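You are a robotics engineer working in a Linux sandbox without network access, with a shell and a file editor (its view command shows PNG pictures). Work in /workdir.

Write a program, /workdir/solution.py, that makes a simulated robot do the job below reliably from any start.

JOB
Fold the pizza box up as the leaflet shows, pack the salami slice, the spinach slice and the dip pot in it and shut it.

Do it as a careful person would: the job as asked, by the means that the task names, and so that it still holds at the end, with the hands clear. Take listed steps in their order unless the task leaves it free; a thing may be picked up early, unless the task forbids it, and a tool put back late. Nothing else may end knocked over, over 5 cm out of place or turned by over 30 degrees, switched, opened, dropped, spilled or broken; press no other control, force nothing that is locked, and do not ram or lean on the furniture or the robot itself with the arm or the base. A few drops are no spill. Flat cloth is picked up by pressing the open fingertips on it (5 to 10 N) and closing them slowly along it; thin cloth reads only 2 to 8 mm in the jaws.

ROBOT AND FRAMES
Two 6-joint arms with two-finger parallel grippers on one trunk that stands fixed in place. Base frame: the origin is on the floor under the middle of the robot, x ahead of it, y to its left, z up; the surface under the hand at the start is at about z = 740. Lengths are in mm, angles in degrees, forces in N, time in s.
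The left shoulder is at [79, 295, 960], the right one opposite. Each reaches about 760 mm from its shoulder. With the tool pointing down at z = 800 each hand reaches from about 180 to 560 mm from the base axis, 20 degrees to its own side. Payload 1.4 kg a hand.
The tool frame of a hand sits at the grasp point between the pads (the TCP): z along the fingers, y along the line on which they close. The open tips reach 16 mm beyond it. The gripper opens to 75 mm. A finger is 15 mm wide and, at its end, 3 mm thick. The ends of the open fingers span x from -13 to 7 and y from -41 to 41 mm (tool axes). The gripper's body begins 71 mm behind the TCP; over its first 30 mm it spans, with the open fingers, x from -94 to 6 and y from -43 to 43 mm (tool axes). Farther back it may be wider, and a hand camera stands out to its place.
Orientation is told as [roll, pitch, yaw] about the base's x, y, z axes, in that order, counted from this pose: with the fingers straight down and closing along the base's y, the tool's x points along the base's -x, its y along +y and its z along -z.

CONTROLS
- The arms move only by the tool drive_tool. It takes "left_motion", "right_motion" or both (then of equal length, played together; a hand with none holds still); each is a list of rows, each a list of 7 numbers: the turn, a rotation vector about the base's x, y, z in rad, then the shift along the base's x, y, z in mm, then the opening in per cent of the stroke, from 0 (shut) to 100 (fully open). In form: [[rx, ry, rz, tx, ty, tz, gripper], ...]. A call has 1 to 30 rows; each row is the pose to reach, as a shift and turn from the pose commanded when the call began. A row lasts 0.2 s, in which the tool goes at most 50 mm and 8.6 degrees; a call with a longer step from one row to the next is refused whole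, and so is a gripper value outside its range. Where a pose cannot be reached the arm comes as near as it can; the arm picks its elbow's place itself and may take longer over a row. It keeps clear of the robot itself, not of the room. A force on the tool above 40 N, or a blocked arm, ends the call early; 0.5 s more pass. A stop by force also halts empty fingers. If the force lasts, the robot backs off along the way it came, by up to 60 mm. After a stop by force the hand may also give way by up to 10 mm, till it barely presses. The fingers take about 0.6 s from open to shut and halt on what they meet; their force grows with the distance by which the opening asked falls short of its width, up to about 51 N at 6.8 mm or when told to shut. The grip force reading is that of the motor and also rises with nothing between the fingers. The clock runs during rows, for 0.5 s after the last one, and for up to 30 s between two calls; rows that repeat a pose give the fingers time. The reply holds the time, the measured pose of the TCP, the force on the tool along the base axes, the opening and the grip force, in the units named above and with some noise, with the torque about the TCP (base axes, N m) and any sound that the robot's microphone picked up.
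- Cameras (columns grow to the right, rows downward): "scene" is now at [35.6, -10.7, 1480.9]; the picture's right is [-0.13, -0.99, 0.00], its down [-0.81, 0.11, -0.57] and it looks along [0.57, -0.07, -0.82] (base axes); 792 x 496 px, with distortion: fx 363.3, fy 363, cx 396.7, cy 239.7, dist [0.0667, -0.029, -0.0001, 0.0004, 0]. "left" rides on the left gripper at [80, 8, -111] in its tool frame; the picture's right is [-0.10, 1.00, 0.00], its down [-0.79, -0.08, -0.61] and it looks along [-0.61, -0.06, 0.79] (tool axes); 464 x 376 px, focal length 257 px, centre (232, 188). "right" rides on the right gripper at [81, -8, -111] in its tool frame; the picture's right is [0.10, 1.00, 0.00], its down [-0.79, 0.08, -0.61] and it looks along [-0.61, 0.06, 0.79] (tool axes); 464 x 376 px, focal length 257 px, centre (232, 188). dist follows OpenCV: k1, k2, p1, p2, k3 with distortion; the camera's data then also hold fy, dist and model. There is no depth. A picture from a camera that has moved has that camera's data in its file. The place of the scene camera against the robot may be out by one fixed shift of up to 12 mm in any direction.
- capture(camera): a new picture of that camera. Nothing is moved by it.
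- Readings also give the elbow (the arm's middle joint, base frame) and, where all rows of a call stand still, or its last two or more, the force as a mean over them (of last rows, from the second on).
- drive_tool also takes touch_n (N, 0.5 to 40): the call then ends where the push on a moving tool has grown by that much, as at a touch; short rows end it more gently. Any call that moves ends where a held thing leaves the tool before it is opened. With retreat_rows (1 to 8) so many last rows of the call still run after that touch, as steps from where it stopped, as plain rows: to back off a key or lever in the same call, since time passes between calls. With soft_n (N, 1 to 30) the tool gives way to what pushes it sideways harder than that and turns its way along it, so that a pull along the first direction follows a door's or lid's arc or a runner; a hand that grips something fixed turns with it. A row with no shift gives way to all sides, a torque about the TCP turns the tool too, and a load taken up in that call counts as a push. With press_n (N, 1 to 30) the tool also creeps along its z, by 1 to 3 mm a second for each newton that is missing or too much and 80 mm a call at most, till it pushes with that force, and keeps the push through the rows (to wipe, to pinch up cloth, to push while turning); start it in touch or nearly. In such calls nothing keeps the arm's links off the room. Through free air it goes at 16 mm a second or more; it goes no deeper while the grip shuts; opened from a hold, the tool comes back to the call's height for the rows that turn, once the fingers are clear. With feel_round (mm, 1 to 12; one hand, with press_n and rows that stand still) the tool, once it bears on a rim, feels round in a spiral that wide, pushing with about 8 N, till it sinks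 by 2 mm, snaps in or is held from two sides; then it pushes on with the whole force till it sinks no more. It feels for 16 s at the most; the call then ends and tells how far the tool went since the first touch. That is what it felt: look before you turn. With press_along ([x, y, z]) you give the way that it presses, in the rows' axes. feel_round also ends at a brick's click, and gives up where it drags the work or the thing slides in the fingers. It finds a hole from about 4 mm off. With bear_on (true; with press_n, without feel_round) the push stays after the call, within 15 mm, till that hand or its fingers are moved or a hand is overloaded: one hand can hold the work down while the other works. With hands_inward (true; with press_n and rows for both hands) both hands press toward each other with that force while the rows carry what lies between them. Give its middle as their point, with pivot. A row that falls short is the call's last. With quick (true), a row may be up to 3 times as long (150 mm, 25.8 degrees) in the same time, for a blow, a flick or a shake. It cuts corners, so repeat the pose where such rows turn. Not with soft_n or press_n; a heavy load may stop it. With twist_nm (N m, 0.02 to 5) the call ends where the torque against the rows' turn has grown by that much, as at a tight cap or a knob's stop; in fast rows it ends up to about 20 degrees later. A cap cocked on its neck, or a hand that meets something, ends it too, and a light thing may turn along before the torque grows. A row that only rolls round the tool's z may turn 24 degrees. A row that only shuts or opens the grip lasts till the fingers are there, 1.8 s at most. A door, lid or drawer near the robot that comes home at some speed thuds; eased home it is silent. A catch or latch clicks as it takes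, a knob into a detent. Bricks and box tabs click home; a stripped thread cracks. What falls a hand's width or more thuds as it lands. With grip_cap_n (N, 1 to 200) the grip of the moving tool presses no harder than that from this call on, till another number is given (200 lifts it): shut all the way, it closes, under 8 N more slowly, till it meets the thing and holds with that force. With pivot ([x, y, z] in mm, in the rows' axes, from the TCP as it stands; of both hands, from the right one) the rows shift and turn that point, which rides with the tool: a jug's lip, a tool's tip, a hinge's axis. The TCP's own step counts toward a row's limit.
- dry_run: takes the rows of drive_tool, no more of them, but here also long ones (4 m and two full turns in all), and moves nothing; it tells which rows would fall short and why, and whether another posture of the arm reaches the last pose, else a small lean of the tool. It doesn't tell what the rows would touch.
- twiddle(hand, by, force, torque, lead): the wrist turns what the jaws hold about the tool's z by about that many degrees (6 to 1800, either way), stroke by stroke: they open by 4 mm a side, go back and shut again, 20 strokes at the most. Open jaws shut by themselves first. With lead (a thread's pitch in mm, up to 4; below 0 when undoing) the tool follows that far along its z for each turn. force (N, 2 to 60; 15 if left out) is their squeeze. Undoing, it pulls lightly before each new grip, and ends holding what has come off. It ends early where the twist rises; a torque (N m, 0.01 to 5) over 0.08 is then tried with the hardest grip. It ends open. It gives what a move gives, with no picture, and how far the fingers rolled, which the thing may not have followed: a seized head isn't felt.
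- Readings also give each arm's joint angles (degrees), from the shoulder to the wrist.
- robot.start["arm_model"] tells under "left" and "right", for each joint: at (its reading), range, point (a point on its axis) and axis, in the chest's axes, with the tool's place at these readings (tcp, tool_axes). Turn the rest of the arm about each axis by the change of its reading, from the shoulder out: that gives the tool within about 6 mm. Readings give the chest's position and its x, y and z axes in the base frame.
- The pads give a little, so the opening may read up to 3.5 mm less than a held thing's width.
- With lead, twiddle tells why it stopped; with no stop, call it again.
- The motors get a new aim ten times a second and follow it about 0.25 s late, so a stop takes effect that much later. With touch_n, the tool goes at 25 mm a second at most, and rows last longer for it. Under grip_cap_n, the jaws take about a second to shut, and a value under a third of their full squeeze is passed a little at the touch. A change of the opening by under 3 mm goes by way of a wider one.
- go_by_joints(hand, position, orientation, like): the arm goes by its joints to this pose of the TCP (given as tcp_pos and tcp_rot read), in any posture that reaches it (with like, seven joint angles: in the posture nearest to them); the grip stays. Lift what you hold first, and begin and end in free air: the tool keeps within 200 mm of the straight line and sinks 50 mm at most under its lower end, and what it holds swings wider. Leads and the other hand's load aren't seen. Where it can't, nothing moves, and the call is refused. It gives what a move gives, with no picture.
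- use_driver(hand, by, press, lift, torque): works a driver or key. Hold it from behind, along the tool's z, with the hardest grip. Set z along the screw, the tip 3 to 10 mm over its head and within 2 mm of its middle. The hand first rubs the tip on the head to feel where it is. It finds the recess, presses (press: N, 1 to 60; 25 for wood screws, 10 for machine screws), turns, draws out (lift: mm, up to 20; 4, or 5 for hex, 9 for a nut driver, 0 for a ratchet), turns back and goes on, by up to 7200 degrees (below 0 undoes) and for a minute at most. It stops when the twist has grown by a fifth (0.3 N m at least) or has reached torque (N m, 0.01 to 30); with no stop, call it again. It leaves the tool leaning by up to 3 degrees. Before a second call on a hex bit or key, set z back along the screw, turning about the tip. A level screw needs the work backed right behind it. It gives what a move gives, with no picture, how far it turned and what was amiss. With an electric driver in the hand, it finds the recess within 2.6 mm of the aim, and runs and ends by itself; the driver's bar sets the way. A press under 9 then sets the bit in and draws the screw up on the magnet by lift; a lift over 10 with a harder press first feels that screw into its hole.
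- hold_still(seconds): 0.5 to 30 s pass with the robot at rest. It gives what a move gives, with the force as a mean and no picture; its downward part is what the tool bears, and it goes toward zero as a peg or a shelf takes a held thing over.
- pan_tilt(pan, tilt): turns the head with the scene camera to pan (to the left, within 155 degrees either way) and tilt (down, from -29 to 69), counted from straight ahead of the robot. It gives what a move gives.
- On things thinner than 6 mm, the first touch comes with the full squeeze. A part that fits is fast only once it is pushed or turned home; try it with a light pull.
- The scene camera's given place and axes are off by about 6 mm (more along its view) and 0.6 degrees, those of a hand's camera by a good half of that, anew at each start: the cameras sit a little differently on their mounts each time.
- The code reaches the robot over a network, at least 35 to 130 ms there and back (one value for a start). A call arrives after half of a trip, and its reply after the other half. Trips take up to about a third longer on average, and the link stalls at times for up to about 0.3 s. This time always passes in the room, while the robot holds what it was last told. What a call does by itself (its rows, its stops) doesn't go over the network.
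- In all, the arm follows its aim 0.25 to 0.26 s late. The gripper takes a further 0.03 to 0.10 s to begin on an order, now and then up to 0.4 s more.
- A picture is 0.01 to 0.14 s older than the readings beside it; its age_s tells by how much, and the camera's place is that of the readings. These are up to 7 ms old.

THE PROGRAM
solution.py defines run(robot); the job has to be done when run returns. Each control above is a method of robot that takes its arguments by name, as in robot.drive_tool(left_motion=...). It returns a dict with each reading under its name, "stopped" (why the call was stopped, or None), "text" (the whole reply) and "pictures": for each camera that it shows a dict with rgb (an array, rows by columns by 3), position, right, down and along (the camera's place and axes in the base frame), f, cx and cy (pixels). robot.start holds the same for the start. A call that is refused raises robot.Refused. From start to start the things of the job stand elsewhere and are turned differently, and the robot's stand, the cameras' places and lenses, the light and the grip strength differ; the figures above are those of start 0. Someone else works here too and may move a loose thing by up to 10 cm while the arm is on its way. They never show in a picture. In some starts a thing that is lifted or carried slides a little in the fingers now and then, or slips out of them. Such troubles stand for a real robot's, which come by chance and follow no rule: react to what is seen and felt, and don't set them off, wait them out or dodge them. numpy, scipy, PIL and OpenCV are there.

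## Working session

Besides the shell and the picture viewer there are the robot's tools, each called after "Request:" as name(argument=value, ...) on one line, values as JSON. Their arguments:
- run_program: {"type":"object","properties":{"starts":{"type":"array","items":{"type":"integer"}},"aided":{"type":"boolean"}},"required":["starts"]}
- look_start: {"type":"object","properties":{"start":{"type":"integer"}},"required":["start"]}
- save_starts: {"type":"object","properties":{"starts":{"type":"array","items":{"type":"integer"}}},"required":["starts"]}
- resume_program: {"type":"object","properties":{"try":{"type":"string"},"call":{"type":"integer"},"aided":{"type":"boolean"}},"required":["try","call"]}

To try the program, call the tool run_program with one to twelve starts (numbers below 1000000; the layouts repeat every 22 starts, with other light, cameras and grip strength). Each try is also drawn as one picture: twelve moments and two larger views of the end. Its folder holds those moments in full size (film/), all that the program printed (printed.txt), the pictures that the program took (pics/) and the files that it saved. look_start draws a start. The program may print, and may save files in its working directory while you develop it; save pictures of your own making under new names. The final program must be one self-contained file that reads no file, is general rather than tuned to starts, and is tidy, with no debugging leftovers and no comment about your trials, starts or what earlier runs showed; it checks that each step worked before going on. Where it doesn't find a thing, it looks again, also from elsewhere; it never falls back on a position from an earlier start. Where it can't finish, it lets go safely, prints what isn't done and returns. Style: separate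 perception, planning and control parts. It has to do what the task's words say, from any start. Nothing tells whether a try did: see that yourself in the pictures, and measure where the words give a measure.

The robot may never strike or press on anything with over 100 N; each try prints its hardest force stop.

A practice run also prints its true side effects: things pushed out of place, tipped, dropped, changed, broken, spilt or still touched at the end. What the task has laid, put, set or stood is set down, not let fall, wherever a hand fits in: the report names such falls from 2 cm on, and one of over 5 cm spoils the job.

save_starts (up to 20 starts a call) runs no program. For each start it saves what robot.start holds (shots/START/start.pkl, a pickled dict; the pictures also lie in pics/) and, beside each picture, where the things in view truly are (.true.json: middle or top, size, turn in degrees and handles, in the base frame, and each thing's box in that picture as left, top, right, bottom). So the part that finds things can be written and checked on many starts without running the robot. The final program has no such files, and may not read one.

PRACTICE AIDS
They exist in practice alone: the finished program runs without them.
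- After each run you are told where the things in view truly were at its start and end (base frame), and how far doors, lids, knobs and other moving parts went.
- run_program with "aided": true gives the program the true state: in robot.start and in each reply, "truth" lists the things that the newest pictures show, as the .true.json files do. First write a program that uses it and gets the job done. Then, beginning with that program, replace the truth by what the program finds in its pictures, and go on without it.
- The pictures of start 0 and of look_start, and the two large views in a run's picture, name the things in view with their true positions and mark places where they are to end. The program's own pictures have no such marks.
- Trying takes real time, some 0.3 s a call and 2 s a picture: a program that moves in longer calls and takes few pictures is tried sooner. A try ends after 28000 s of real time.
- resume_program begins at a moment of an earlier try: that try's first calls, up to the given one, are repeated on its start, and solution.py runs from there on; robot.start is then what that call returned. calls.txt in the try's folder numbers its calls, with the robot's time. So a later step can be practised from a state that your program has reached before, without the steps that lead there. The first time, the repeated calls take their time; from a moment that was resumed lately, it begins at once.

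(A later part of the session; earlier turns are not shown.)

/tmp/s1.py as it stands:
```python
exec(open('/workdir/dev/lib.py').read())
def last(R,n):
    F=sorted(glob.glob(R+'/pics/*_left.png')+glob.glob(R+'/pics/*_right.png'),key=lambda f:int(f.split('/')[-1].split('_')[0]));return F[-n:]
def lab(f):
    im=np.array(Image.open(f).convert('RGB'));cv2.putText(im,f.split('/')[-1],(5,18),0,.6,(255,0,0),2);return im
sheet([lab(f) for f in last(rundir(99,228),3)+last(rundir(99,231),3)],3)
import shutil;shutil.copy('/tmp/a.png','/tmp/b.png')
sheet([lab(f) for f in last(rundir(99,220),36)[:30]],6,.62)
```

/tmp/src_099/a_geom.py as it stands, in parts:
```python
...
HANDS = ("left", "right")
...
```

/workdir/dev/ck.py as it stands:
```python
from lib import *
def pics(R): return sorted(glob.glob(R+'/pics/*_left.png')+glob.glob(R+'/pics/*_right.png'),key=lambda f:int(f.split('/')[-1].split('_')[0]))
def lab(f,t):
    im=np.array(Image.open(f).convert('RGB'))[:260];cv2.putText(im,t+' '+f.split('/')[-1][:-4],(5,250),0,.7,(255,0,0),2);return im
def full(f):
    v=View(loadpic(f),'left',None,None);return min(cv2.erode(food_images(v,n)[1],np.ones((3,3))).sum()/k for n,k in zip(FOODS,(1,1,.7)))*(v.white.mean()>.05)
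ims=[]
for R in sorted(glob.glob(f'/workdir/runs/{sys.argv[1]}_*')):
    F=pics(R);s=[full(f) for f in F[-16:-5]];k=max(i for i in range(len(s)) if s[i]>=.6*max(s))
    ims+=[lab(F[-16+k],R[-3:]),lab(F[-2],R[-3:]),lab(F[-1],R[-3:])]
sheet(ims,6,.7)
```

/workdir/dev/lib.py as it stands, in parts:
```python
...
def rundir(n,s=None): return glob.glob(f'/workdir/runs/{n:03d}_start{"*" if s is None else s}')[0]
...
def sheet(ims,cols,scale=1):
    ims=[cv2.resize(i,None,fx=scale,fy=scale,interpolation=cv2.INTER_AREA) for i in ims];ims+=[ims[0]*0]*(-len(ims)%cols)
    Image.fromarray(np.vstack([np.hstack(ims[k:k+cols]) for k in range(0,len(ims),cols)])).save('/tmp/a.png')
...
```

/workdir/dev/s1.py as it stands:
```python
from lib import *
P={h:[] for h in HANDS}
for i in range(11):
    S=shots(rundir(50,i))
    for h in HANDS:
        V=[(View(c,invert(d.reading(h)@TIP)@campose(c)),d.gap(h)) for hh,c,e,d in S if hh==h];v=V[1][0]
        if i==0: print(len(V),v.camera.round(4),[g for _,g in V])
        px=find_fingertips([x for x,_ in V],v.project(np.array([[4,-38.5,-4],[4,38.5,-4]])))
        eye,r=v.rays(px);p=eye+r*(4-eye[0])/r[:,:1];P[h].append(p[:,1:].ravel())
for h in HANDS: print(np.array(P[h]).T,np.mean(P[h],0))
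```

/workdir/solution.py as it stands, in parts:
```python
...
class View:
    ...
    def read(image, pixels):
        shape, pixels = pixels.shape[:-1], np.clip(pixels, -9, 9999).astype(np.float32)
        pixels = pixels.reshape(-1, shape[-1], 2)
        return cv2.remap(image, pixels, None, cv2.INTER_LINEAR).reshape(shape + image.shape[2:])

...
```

View /workdir/runs/101_start242/film.png

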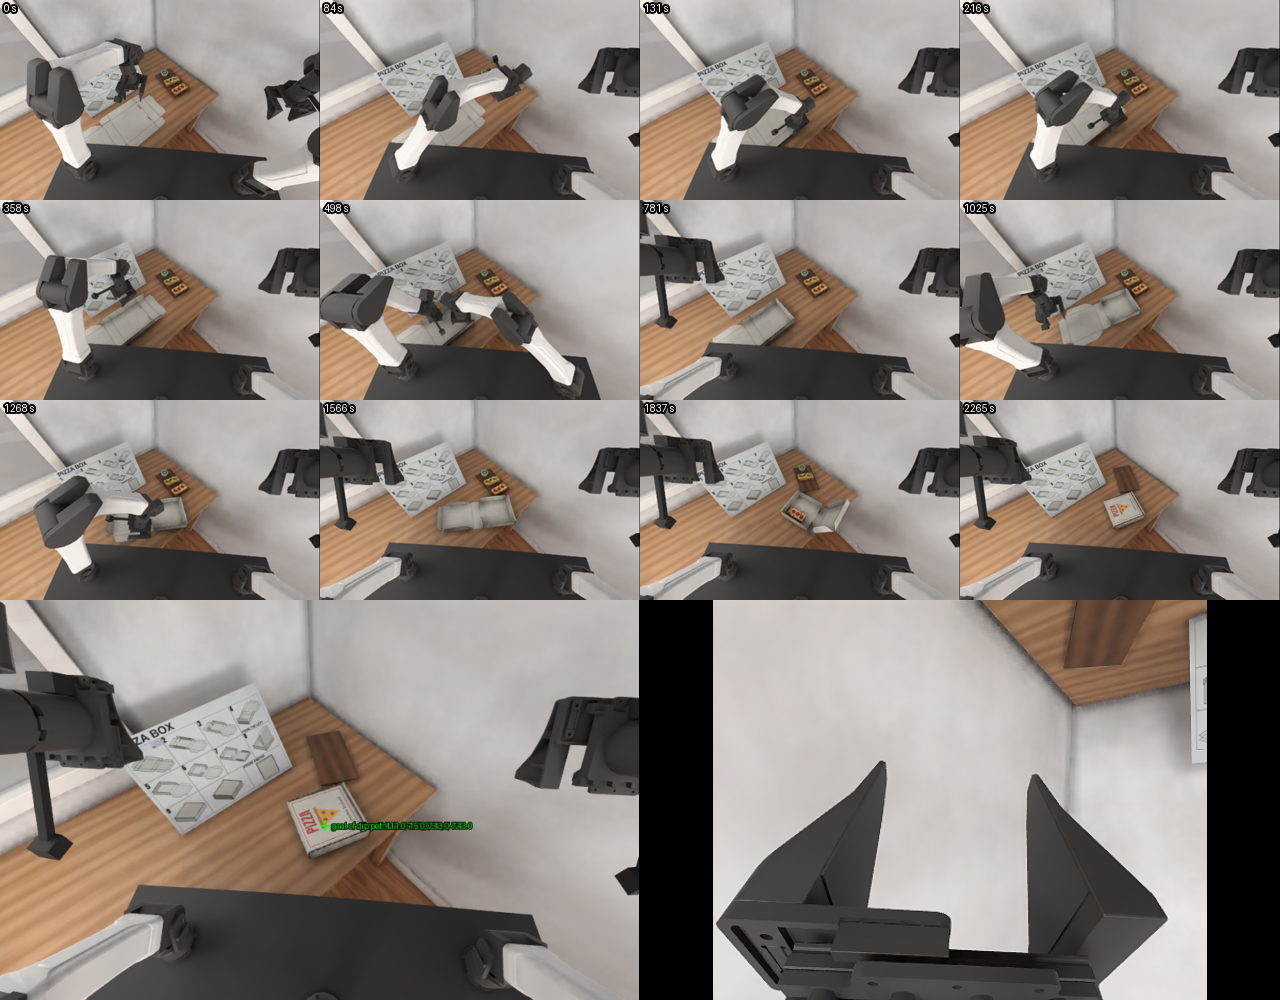

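View /workdir/runs/101_start246/film.png

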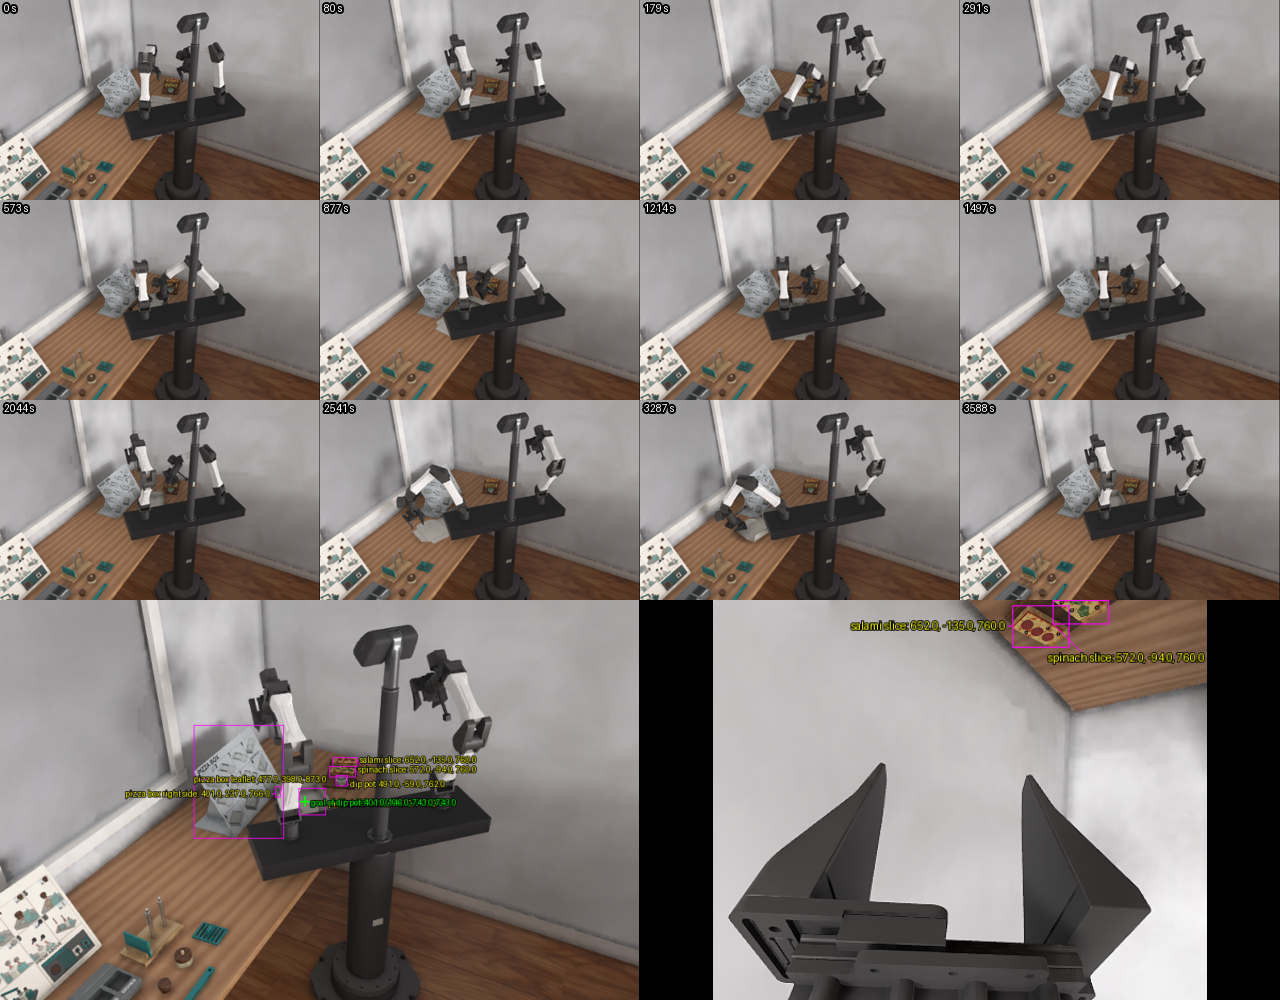

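View /tmp/a.png

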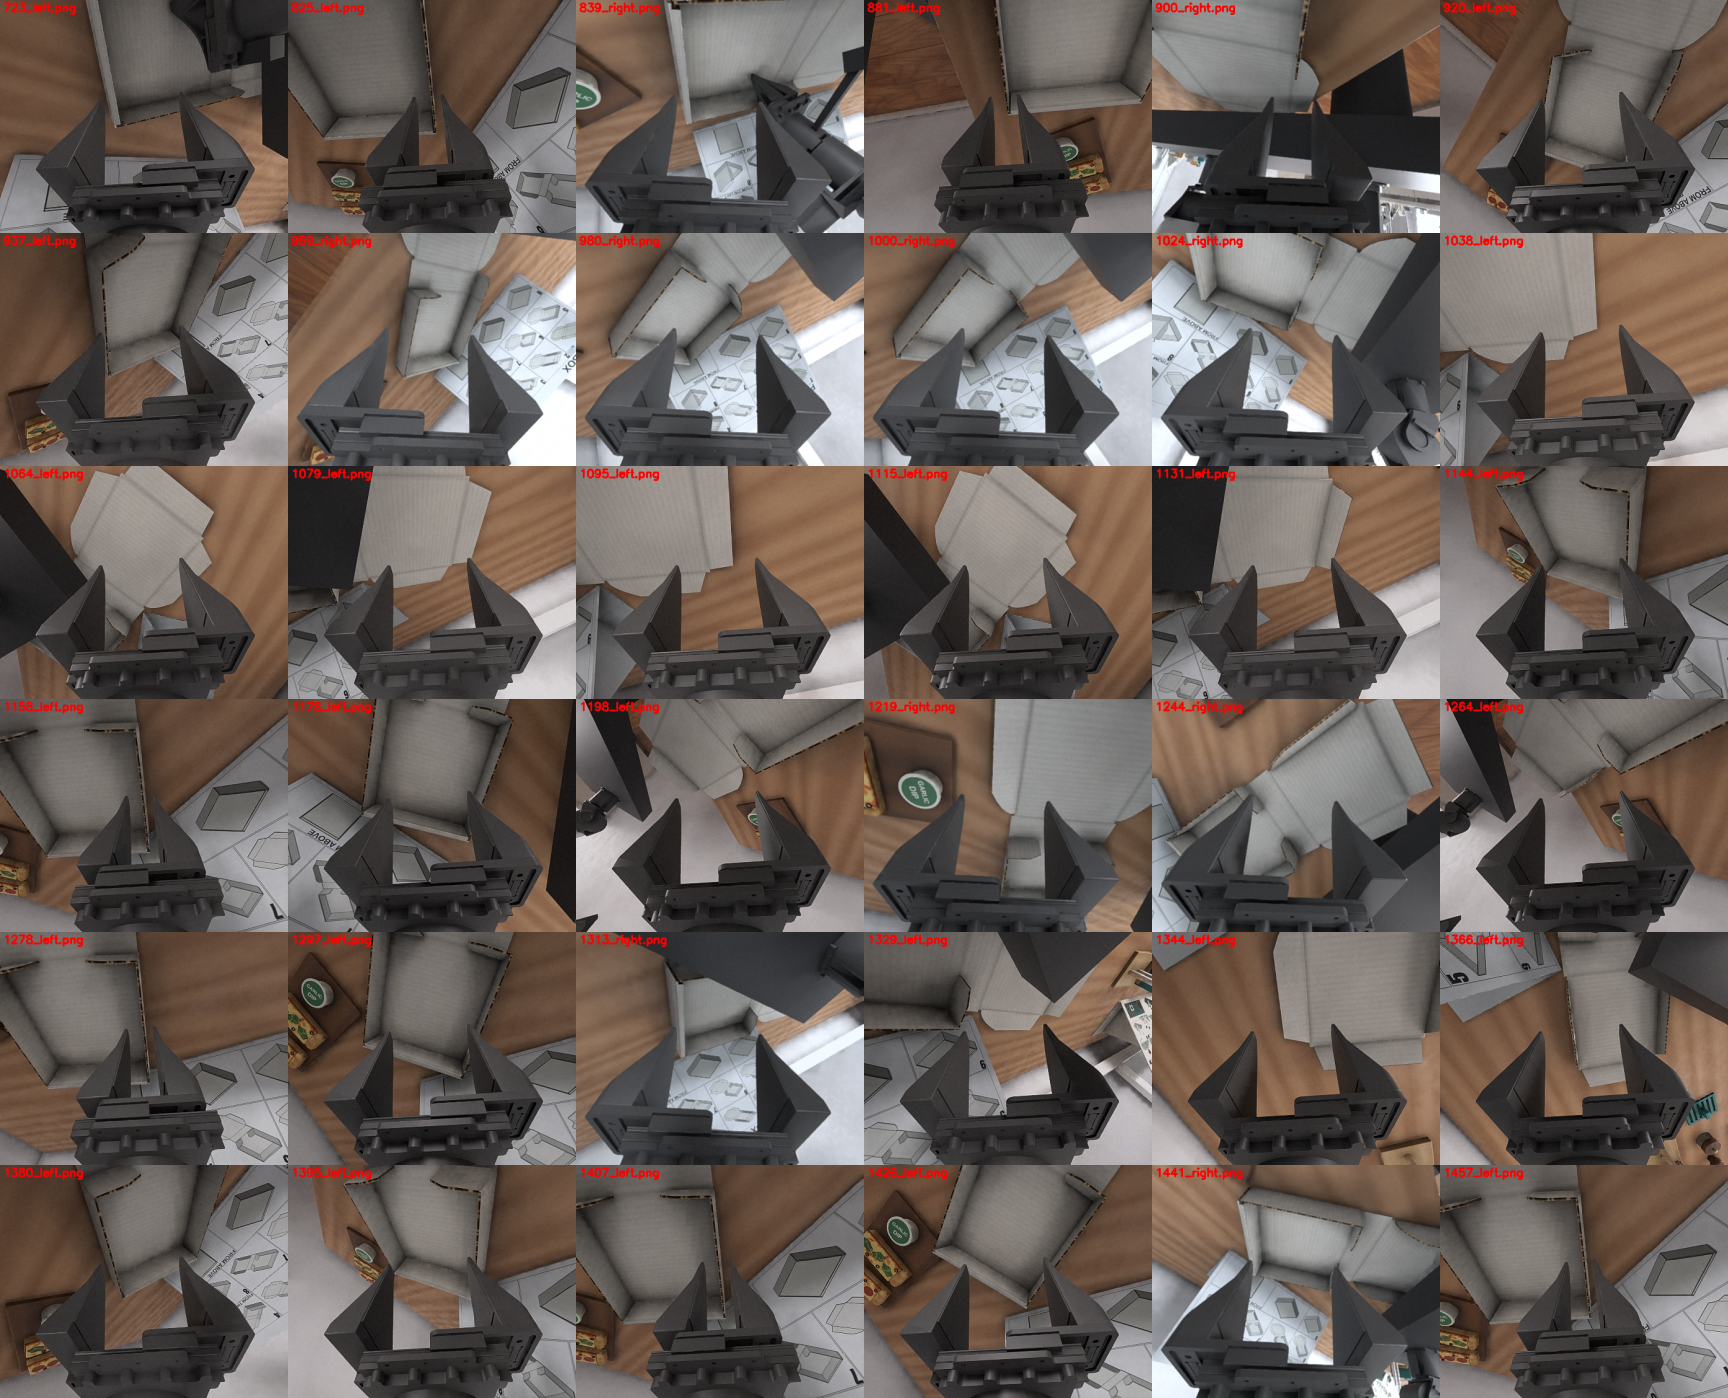

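```bash
cd /workdir; for n in 090 091 092 093 094 095 096 097 100 101; do echo -n "$n: "; for d in runs/${n}_*; do echo -n "$(( ($(stat -c %Z $d/film.png)-$(stat -c %Y $d/solution.py))/60 ))m/$(wc -l < $d/calls.txt) "; done; echo; done; cat > /tmp/s7.py <<'E'
exec(open('/tmp/s1.py').read().split('sheet(')[0])
R=rundir(101,242);F=last(R,999);C=[float(l.split()[1]) for l in open(R+'/calls.txt') if 'capture' in l];F=F[-len(C):]
F=[f for f,t in zip(F,C) if 1500<t<1840];print(len(F))
sheet([lab(f)[:270] for f in F[:36]],6,.62)
E
dev/py /tmp/s7.py; sed -n '/    def trunk/,/    def [a-r]/p' src/c_plan.py | head -14
```

```text
090: 8m/111 7m/93 7m/107 
091: 33m/346 100m/1334 41m/495 85m/1134 88m/1380 82m/958 92m/1193 93m/1253 91m/1241 78m/936 91m/1137 85m/1005 
092: 23m/948 
093: 1m/915 
094: 1m/898 
095: 48m/402 50m/399 
096: 2m/58 2m/51 
097: 52m/590 58m/882 6m/55 55m/852 59m/883 53m/812 54m/843 70m/1196 62m/920 62m/887 65m/1125 54m/863 
100: 52m/994 50m/942 44m/844 48m/886 45m/842 48m/925 49m/999 48m/868 49m/921 48m/968 47m/873 45m/876 
101: 42m/880 39m/794 43m/810 48m/1024 65m/1395 48m/978 44m/942 48m/946 49m/1074 43m/834 
33
    def trunk(points):
        distance = np.minimum(box_distance(points, *BEAM), np.hypot(points[..., 0] + 10, points[..., 1]) - 90)
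        for arm in ARMS.values():
            distance = np.minimum(distance, box_distance(points, arm.base - [10, 10, 70], arm.base + 10) - 45)
        return distance

    def fixtures(self, points):
```

View /tmp/a.png

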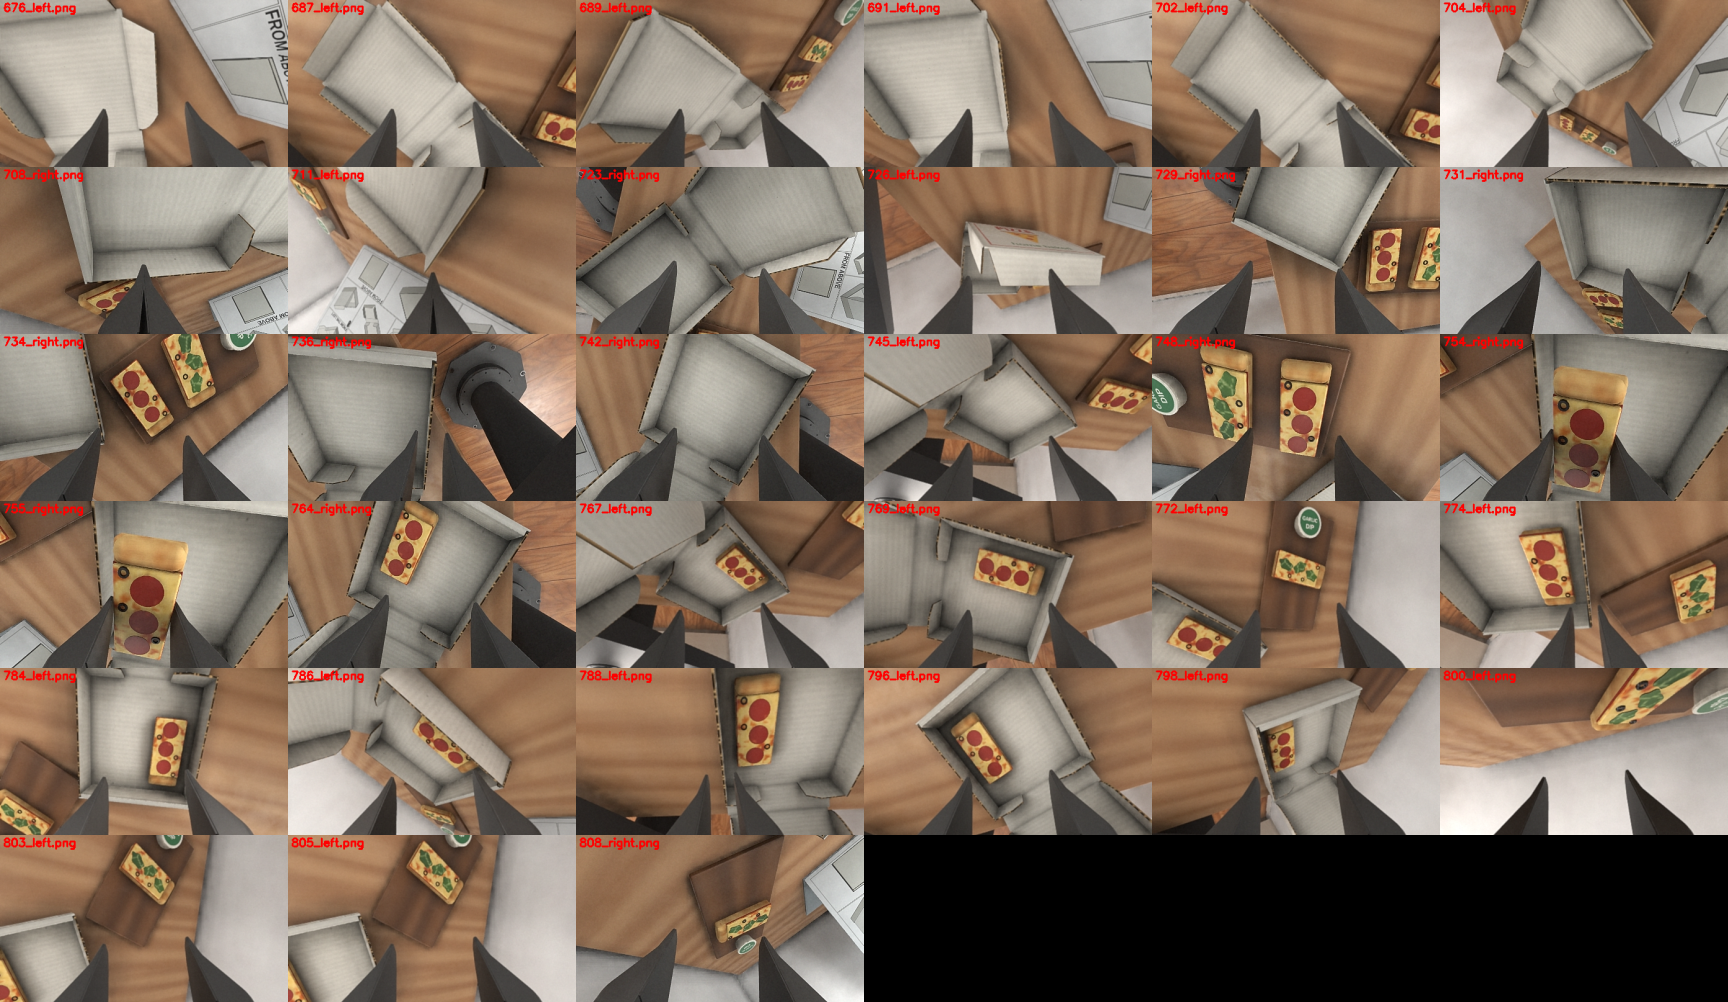

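Request:
run_program(starts=[256,258], aided=false)

```text
start 256: the program ran to its end; ended at 2726 s after 1096 calls; force stops 1, the hardest at 40 N; side effects: none; picture: runs/102_start256/film.png
truly, at the start (base frame, mm): pizza box middle [397.0, 80.0, 741.0], turned 58.0 degrees; salami slice middle [682.0, -104.0, 760.0], turned -2.0 degrees; pizza box inside top [395.0, 81.0, 743.0], turned 58.0 degrees; spinach slice middle [690.0, -14.0, 760.0], turned -8.0 degrees; dip pot middle [693.0, 74.0, 762.0], turned 5.0 degrees; pizza box right back ear middle [355.0, 242.0, 741.0], turned to 0.0 degrees (shut 90.0, open 0.0); pizza box back wall middle [294.0, 144.0, 741.0], turned to -0.0 degrees (shut 90.0, open 0.0); pizza box right side middle [458.0, 179.0, 741.0], turned to 0.0 degrees (shut 90.0, open 0.0); pizza box left front ear middle [441.0, -83.0, 741.0], turned to -0.0 degrees (shut 90.0, open 0.0); pizza box left side middle [336.0, -19.0, 741.0], turned to 0.0 degrees (shut 90.0, open 0.0); pizza box right lid wing middle [247.0, 297.0, 741.0], turned to 0.0 degrees (shut 90.0, open 0.0); pizza box lid middle [195.0, 204.0, 741.0], turned to 0.0 degrees (shut 90.0, open 0.0); pizza box left back ear middle [233.0, 44.0, 741.0], turned to 0.0 degrees (shut 90.0, open 0.0); pizza box front wall middle [500.0, 17.0, 741.0], turned to -0.0 degrees (shut 90.0, open 0.0); pizza box right front ear middle [562.0, 115.0, 741.0], turned to -0.0 degrees (shut 90.0, open 0.0); pizza box left lid wing middle [136.0, 115.0, 741.0], turned to 0.0 degrees (shut 90.0, open 0.0)
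truly, at the end (base frame, mm): pizza box middle [448.0, 90.0, 741.0], turned 16.0 degrees; pizza box inside top [448.0, 92.0, 743.0], turned 16.0 degrees
truly, parts that move: pizza box right back ear turns from 90 (shut) to 0 (open) degrees: 0 at the start, -9.2 to 146.7 on the way, 89.4 at the end; pizza box back wall turns from 90 (shut) to 0 (open) degrees: -0 at the start, -1.7 to 90.5 on the way, 87.5 at the end; pizza box right side turns from 90 (shut) to 0 (open) degrees: 0 at the start, 0 to 140.4 on the way, 89.5 at the end; pizza box left front ear turns from 90 (shut) to 0 (open) degrees: -0 at the start, -14 to 143.3 on the way, 89.6 at the end; pizza box left side turns from 90 (shut) to 0 (open) degrees: 0 at the start, 0 to 142.8 on the way, 89.5 at the end; pizza box right lid wing turns from 90 (shut) to 0 (open) degrees: 0 at the start, 0 to 165.4 on the way, 90.6 at the end; pizza box lid turns from 90 (shut) to 0 (open) degrees: 0 at the start, -0.5 to 93.9 on the way, 93.9 at the end; pizza box left back ear turns from 90 (shut) to 0 (open) degrees: 0 at the start, -14.3 to 147 on the way, 89.4 at the end
Trying to fold the left back ear: the box is not where it was.
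Trying to fold the left back ear: the box is not where it was.
Trying to fold the left lid wing: a move ended early: stopped in row 3 (left hand): the force on the tool passed its limit at 40 N (the readings are from after the stop); the commanded pose is now the measured one.
Trying to fold the right lid wing: a move ended early: stopped in row 7 (left hand): the arm was blocked (hand on something outside); the commanded pose is now the measured one.
Trying to fold the right lid wing: a move ended early: stopped in row 9 (left hand): the arm was blocked (hand on something outside); the commanded pose is now the measured one.
The box is folded, packed and shut.

start 258: the program ran to its end; ended at 975 s after 261 calls; force stops 0; side effects: none; picture: runs/102_start258/film.png
truly, at the start (base frame, mm): pizza box middle [396.0, 28.0, 741.0], turned 29.0 degrees; salami slice middle [472.0, -278.0, 760.0], turned -94.0 degrees; pizza box inside top [395.0, 30.0, 743.0], turned 29.0 degrees; spinach slice middle [561.0, -289.0, 760.0], turned -100.0 degrees; dip pot middle [649.0, -295.0, 762.0], turned -87.0 degrees; pizza box left back ear middle [235.0, 77.0, 741.0], turned to 0.0 degrees (shut 90.0, open 0.0); pizza box left side middle [294.0, -28.0, 741.0], turned to 0.0 degrees (shut 90.0, open 0.0); pizza box back wall middle [336.0, 134.0, 741.0], turned to -0.0 degrees (shut 90.0, open 0.0); pizza box left front ear middle [354.0, -135.0, 741.0], turned to -0.0 degrees (shut 90.0, open 0.0); pizza box left lid wing middle [186.0, 187.0, 741.0], turned to 0.0 degrees (shut 90.0, open 0.0); pizza box lid middle [280.0, 235.0, 741.0], turned to 0.0 degrees (shut 90.0, open 0.0); pizza box front wall middle [455.0, -78.0, 741.0], turned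 to -0.0 degrees (shut 90.0, open 0.0); pizza box right back ear middle [438.0, 190.0, 741.0], turned to 0.0 degrees (shut 90.0, open 0.0); pizza box right side middle [497.0, 85.0, 741.0], turned to 0.0 degrees (shut 90.0, open 0.0); pizza box inner wall middle [482.0, -126.0, 741.0], turned to -0.0 degrees (shut 90.0, open 0.0); pizza box wall top middle [468.0, -102.0, 741.0], turned to -0.0 degrees (shut 90.0, open 0.0)
truly, at the end (base frame, mm): pizza box middle [381.0, 25.0, 741.0], turned 11.0 degrees; salami slice middle [472.0, -278.0, 760.0], turned -94.0 degrees; pizza box inside top [380.0, 27.0, 743.0], turned 11.0 degrees; spinach slice middle [561.0, -289.0, 760.0], turned -100.0 degrees; dip pot middle [649.0, -295.0, 762.0], turned -87.0 degrees; pizza box left lid wing middle [229.0, 240.0, 741.0], turned to 0.0 degrees (shut 90.0, open 0.0); pizza box lid middle [333.0, 258.0, 741.0], turned to -0.0 degrees (shut 90.0, open 0.0); pizza box lid flap middle [311.0, 367.0, 741.0], turned to 0.0 degrees (shut 90.0, open 0.0)
truly, parts that move: pizza box left back ear turns from 90 (shut) to 0 (open) degrees: 0 at the start, 0 to 0.1 on the way, 0.1 at the end; pizza box left side turns from 90 (shut) to 0 (open) degrees: 0 at the start, 0 to 0.2 on the way, 0.2 at the end; pizza box back wall turns from 90 (shut) to 0 (open) degrees: -0 at the start, -0 to 0.1 on the way, -0 at the end; pizza box left front ear turns from 90 (shut) to 0 (open) degrees: -0 at the start, -0 to -0 on the way, 0 at the end; pizza box left lid wing turns from 90 (shut) to 0 (open) degrees: 0 at the start, 0 to 0 on the way, 0 at the end; pizza box lid turns from 90 (shut) to 0 (open) degrees: 0 at the start, -0.1 to 0 on the way, -0 at the end; pizza box front wall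 turns from 90 (shut) to 0 (open) degrees: -0 at the start, -0 to 0.1 on the way, 0 at the end; pizza box right back ear turns from 90 (shut) to 0 (open) degrees: 0 at the start, 0 to 0.2 on the way, 0.2 at the end
Trying to fold the left side: the box is not where it was.
Trying to fold the left side: the box is not where it was.
Not done: fold the left side, and what comes after it (there is no place for the box at which the hands can do it).
```

```bash
cd /workdir; md5sum solution.py /tmp/clean_100.py runs/102_start256/solution.py runs/100_start232/solution.py; cd dev; sed -i "s#^for R in .*#for R in [r for r in sorted(glob.glob('/workdir/runs/10[12]_*')) if r[-3:] not in ('246','258')]+[rundir(100,236)]:#; s#F\[-16:-5\]#F[-13:-5]#; s#F\[-16+k\]#F[-13+k]#" ck.py; ./py ck.py; cp /tmp/a.png /tmp/b.png; cat > /tmp/s7.py <<'E'
exec(open('/tmp/s1.py').read().split('sheet(')[0])
F=last(rundir(102,258),999);print(len(F))
sheet([lab(f)[:270] for f in F[2::max(1,len(F)//30)][:36]],6,.62)
E
./py /tmp/s7.py
```

```text
2431d71bfcac3bac4e9e97ce98b4dba0  solution.py
2431d71bfcac3bac4e9e97ce98b4dba0  /tmp/clean_100.py
2431d71bfcac3bac4e9e97ce98b4dba0  runs/102_start256/solution.py
2431d71bfcac3bac4e9e97ce98b4dba0  runs/100_start232/solution.py
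81
```

View /tmp/b.png

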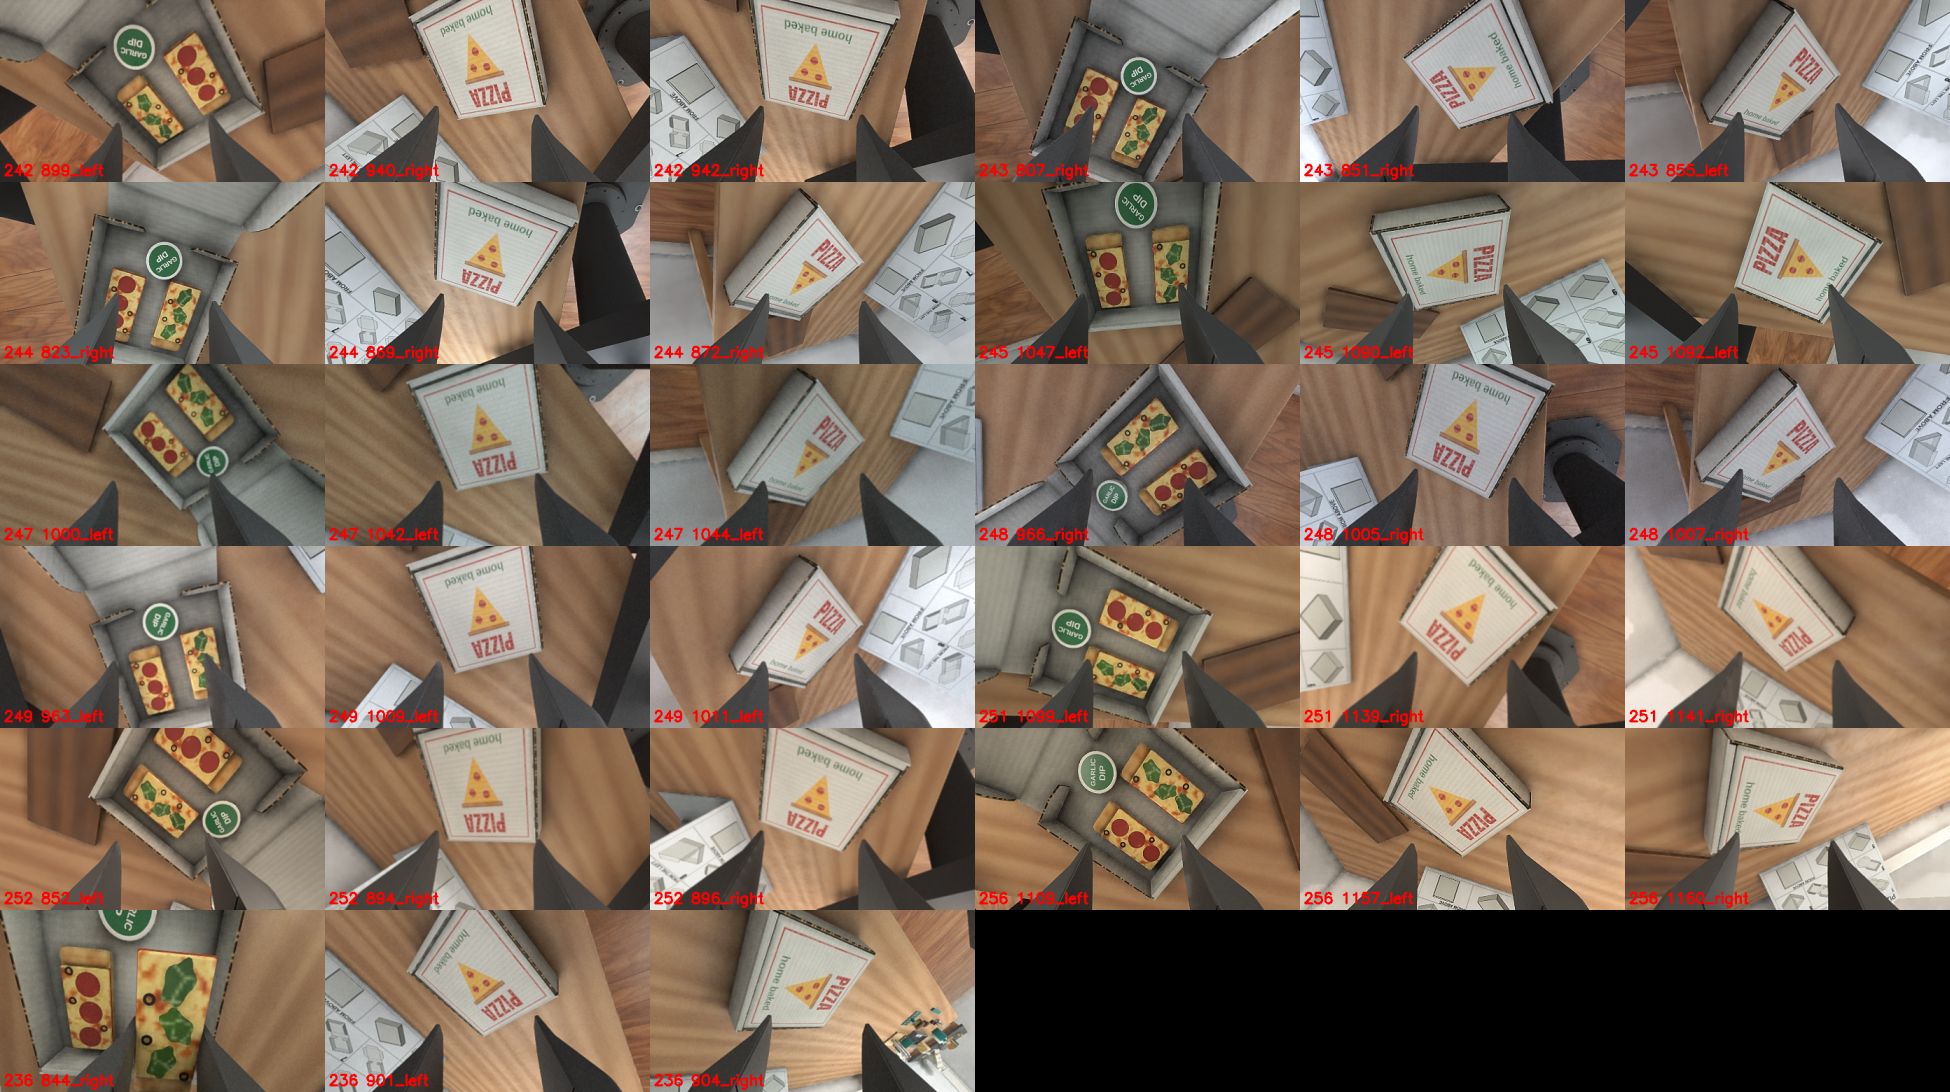

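View /tmp/a.png

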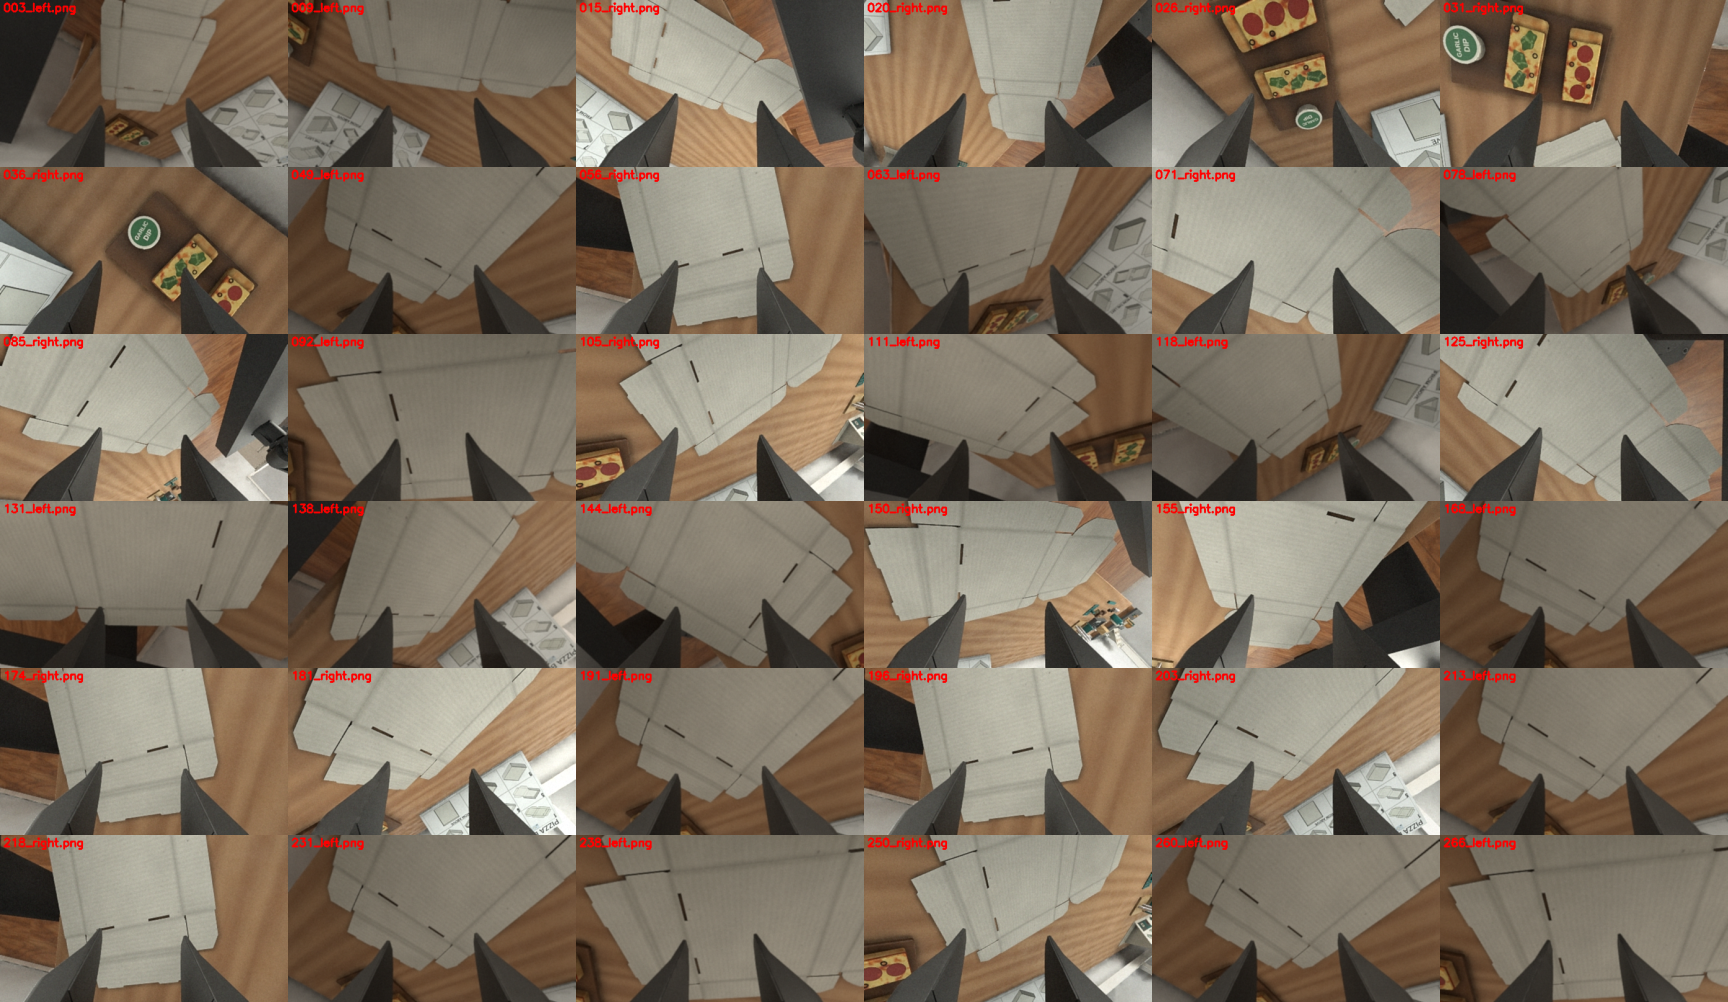

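Request:
save_starts(starts=[258])

```text
shots/258: start.pkl, pics/000_scene.true.json, pics/000_right.true.json, pics/000_left.true.json
```

```bash
cd /workdir; cat > /tmp/s8.py <<'E'
exec(open('/tmp/s1.py').read().split('sheet(')[0])
o=[]
for R in sorted(glob.glob('/workdir/runs/10[012]_*')):
    F=last(R,999)
    for h in HANDS:
        I=[np.array(Image.open(f).convert('RGB')) for f in [f for f in F if h in f][1:13]]
        o.append((int(np.median([np.percentile(i[...,1],90) for i in I])),int(np.median([np.median(i[-32:-4,150:-150]) for i in I])),R[-3:]+h[0]))
print(sorted(o))
sheet([lab(f) for f in last(rundir(100,236),12)[:4]],4,.7)
E
timeout 60 dev/py /tmp/s8.py; sed -n '/    def refine/,/^def rectangle/p' src/b_see.py
```

```text
[(126, 42, '246l'), (128, 40, '258l'), (152, 48, '248l'), (166, 47, '233l'), (167, 47, '245l'), (171, 59, '248r'), (173, 37, '258r'), (173, 40, '245r'), (177, 39, '239r'), (181, 54, '243l'), (181, 56, '250r'), (182, 52, '235l'), (183, 46, '233r'), (184, 49, '238l'), (185, 50, '239l'), (185, 63, '247l'), (187, 50, '249r'), (191, 58, '249l'), (192, 46, '243r'), (193, 37, '236r'), (193, 41, '235r'), (193, 46, '234r'), (195, 56, '236l'), (197, 61, '240l'), (199, 53, '246r'), (200, 52, '256l'), (200, 66, '242l'), (201, 54, '251l'), (201, 61, '250l'), (201, 66, '252r'), (202, 59, '238r'), (203, 50, '253l'), (203, 59, '242r'), (204, 65, '252l'), (205, 65, '244l'), (209, 51, '251r'), (211, 59, '253r'), (214, 54, '241r'), (214, 55, '256r'), (214, 72, '234l'), (216, 51, '240r'), (217, 78, '232l'), (218, 63, '247r'), (218, 68, '241l'), (219, 67, '244r'), (220, 54, '237r'), (222, 66, '232r'), (222, 68, '237l')]
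    def refine(self, view, by):
        """Takes in a close view of a box that may have shifted by a little; false if it is elsewhere."""
        self.loosen(by)
        return self.update(view, self.box if by < 3 else search_place([view], self.box, 2 * by, by / 2)) is not False

    def follow(self, views, unknown):
        """Finds the box near where it is expected, or else farther off, and the angles of the unknown creases."""
        def fit(guess):
            self.state, self.covariance = state, covariance
            self.loosen(6, unknown)
            self.expect(guess)
            return [view for view in views if self.update(self.prepare(view), self.box)]

        before, state, covariance = self.box, self.state, self.covariance
        for span, swing in ((30, 9), (140, 50)):
            shapes = [before] + [before.sprung(unknown, 0.55)] * bool(unknown and span > 30)
            starts = [search_place([self.prepare(view) for view in views], shape, span, swing) for shape in shapes]
            starts += [before] * bool(unknown and max(apart(starts[0].where, before.where)) > 8)
            guesses = [search_box(views, start, unknown) for start in starts]
            fitting = fit(guesses[likeness(views, guesses).argmax()])
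            for name in unknown[-2:] if fitting else ():
                fitting = fit(search_angles(fitting or views, self.box, [name], 4, by_edges=True))
            if len(fitting) >= 2:
                return True
            self.state, self.covariance = state, covariance
            self.calibrate_arms()
        return False

    def find(self, views):
        """Finds the flat blank anywhere before the robot, and the arms' errors with it. Gives the views that fit."""
        self.covariance[self.PLACE, self.PLACE] += np.diag([30, 30, 8]) ** 2
        self.expect(search_place([self.prepare(view) for view in views[::2]], Box(on_table(350, 50, 0)), 240, 180))
        return [view for view in views if self.update(view, search_place([self.prepare(view)], self.box, 60, 9))]


def rectangle(size, height, step):
```

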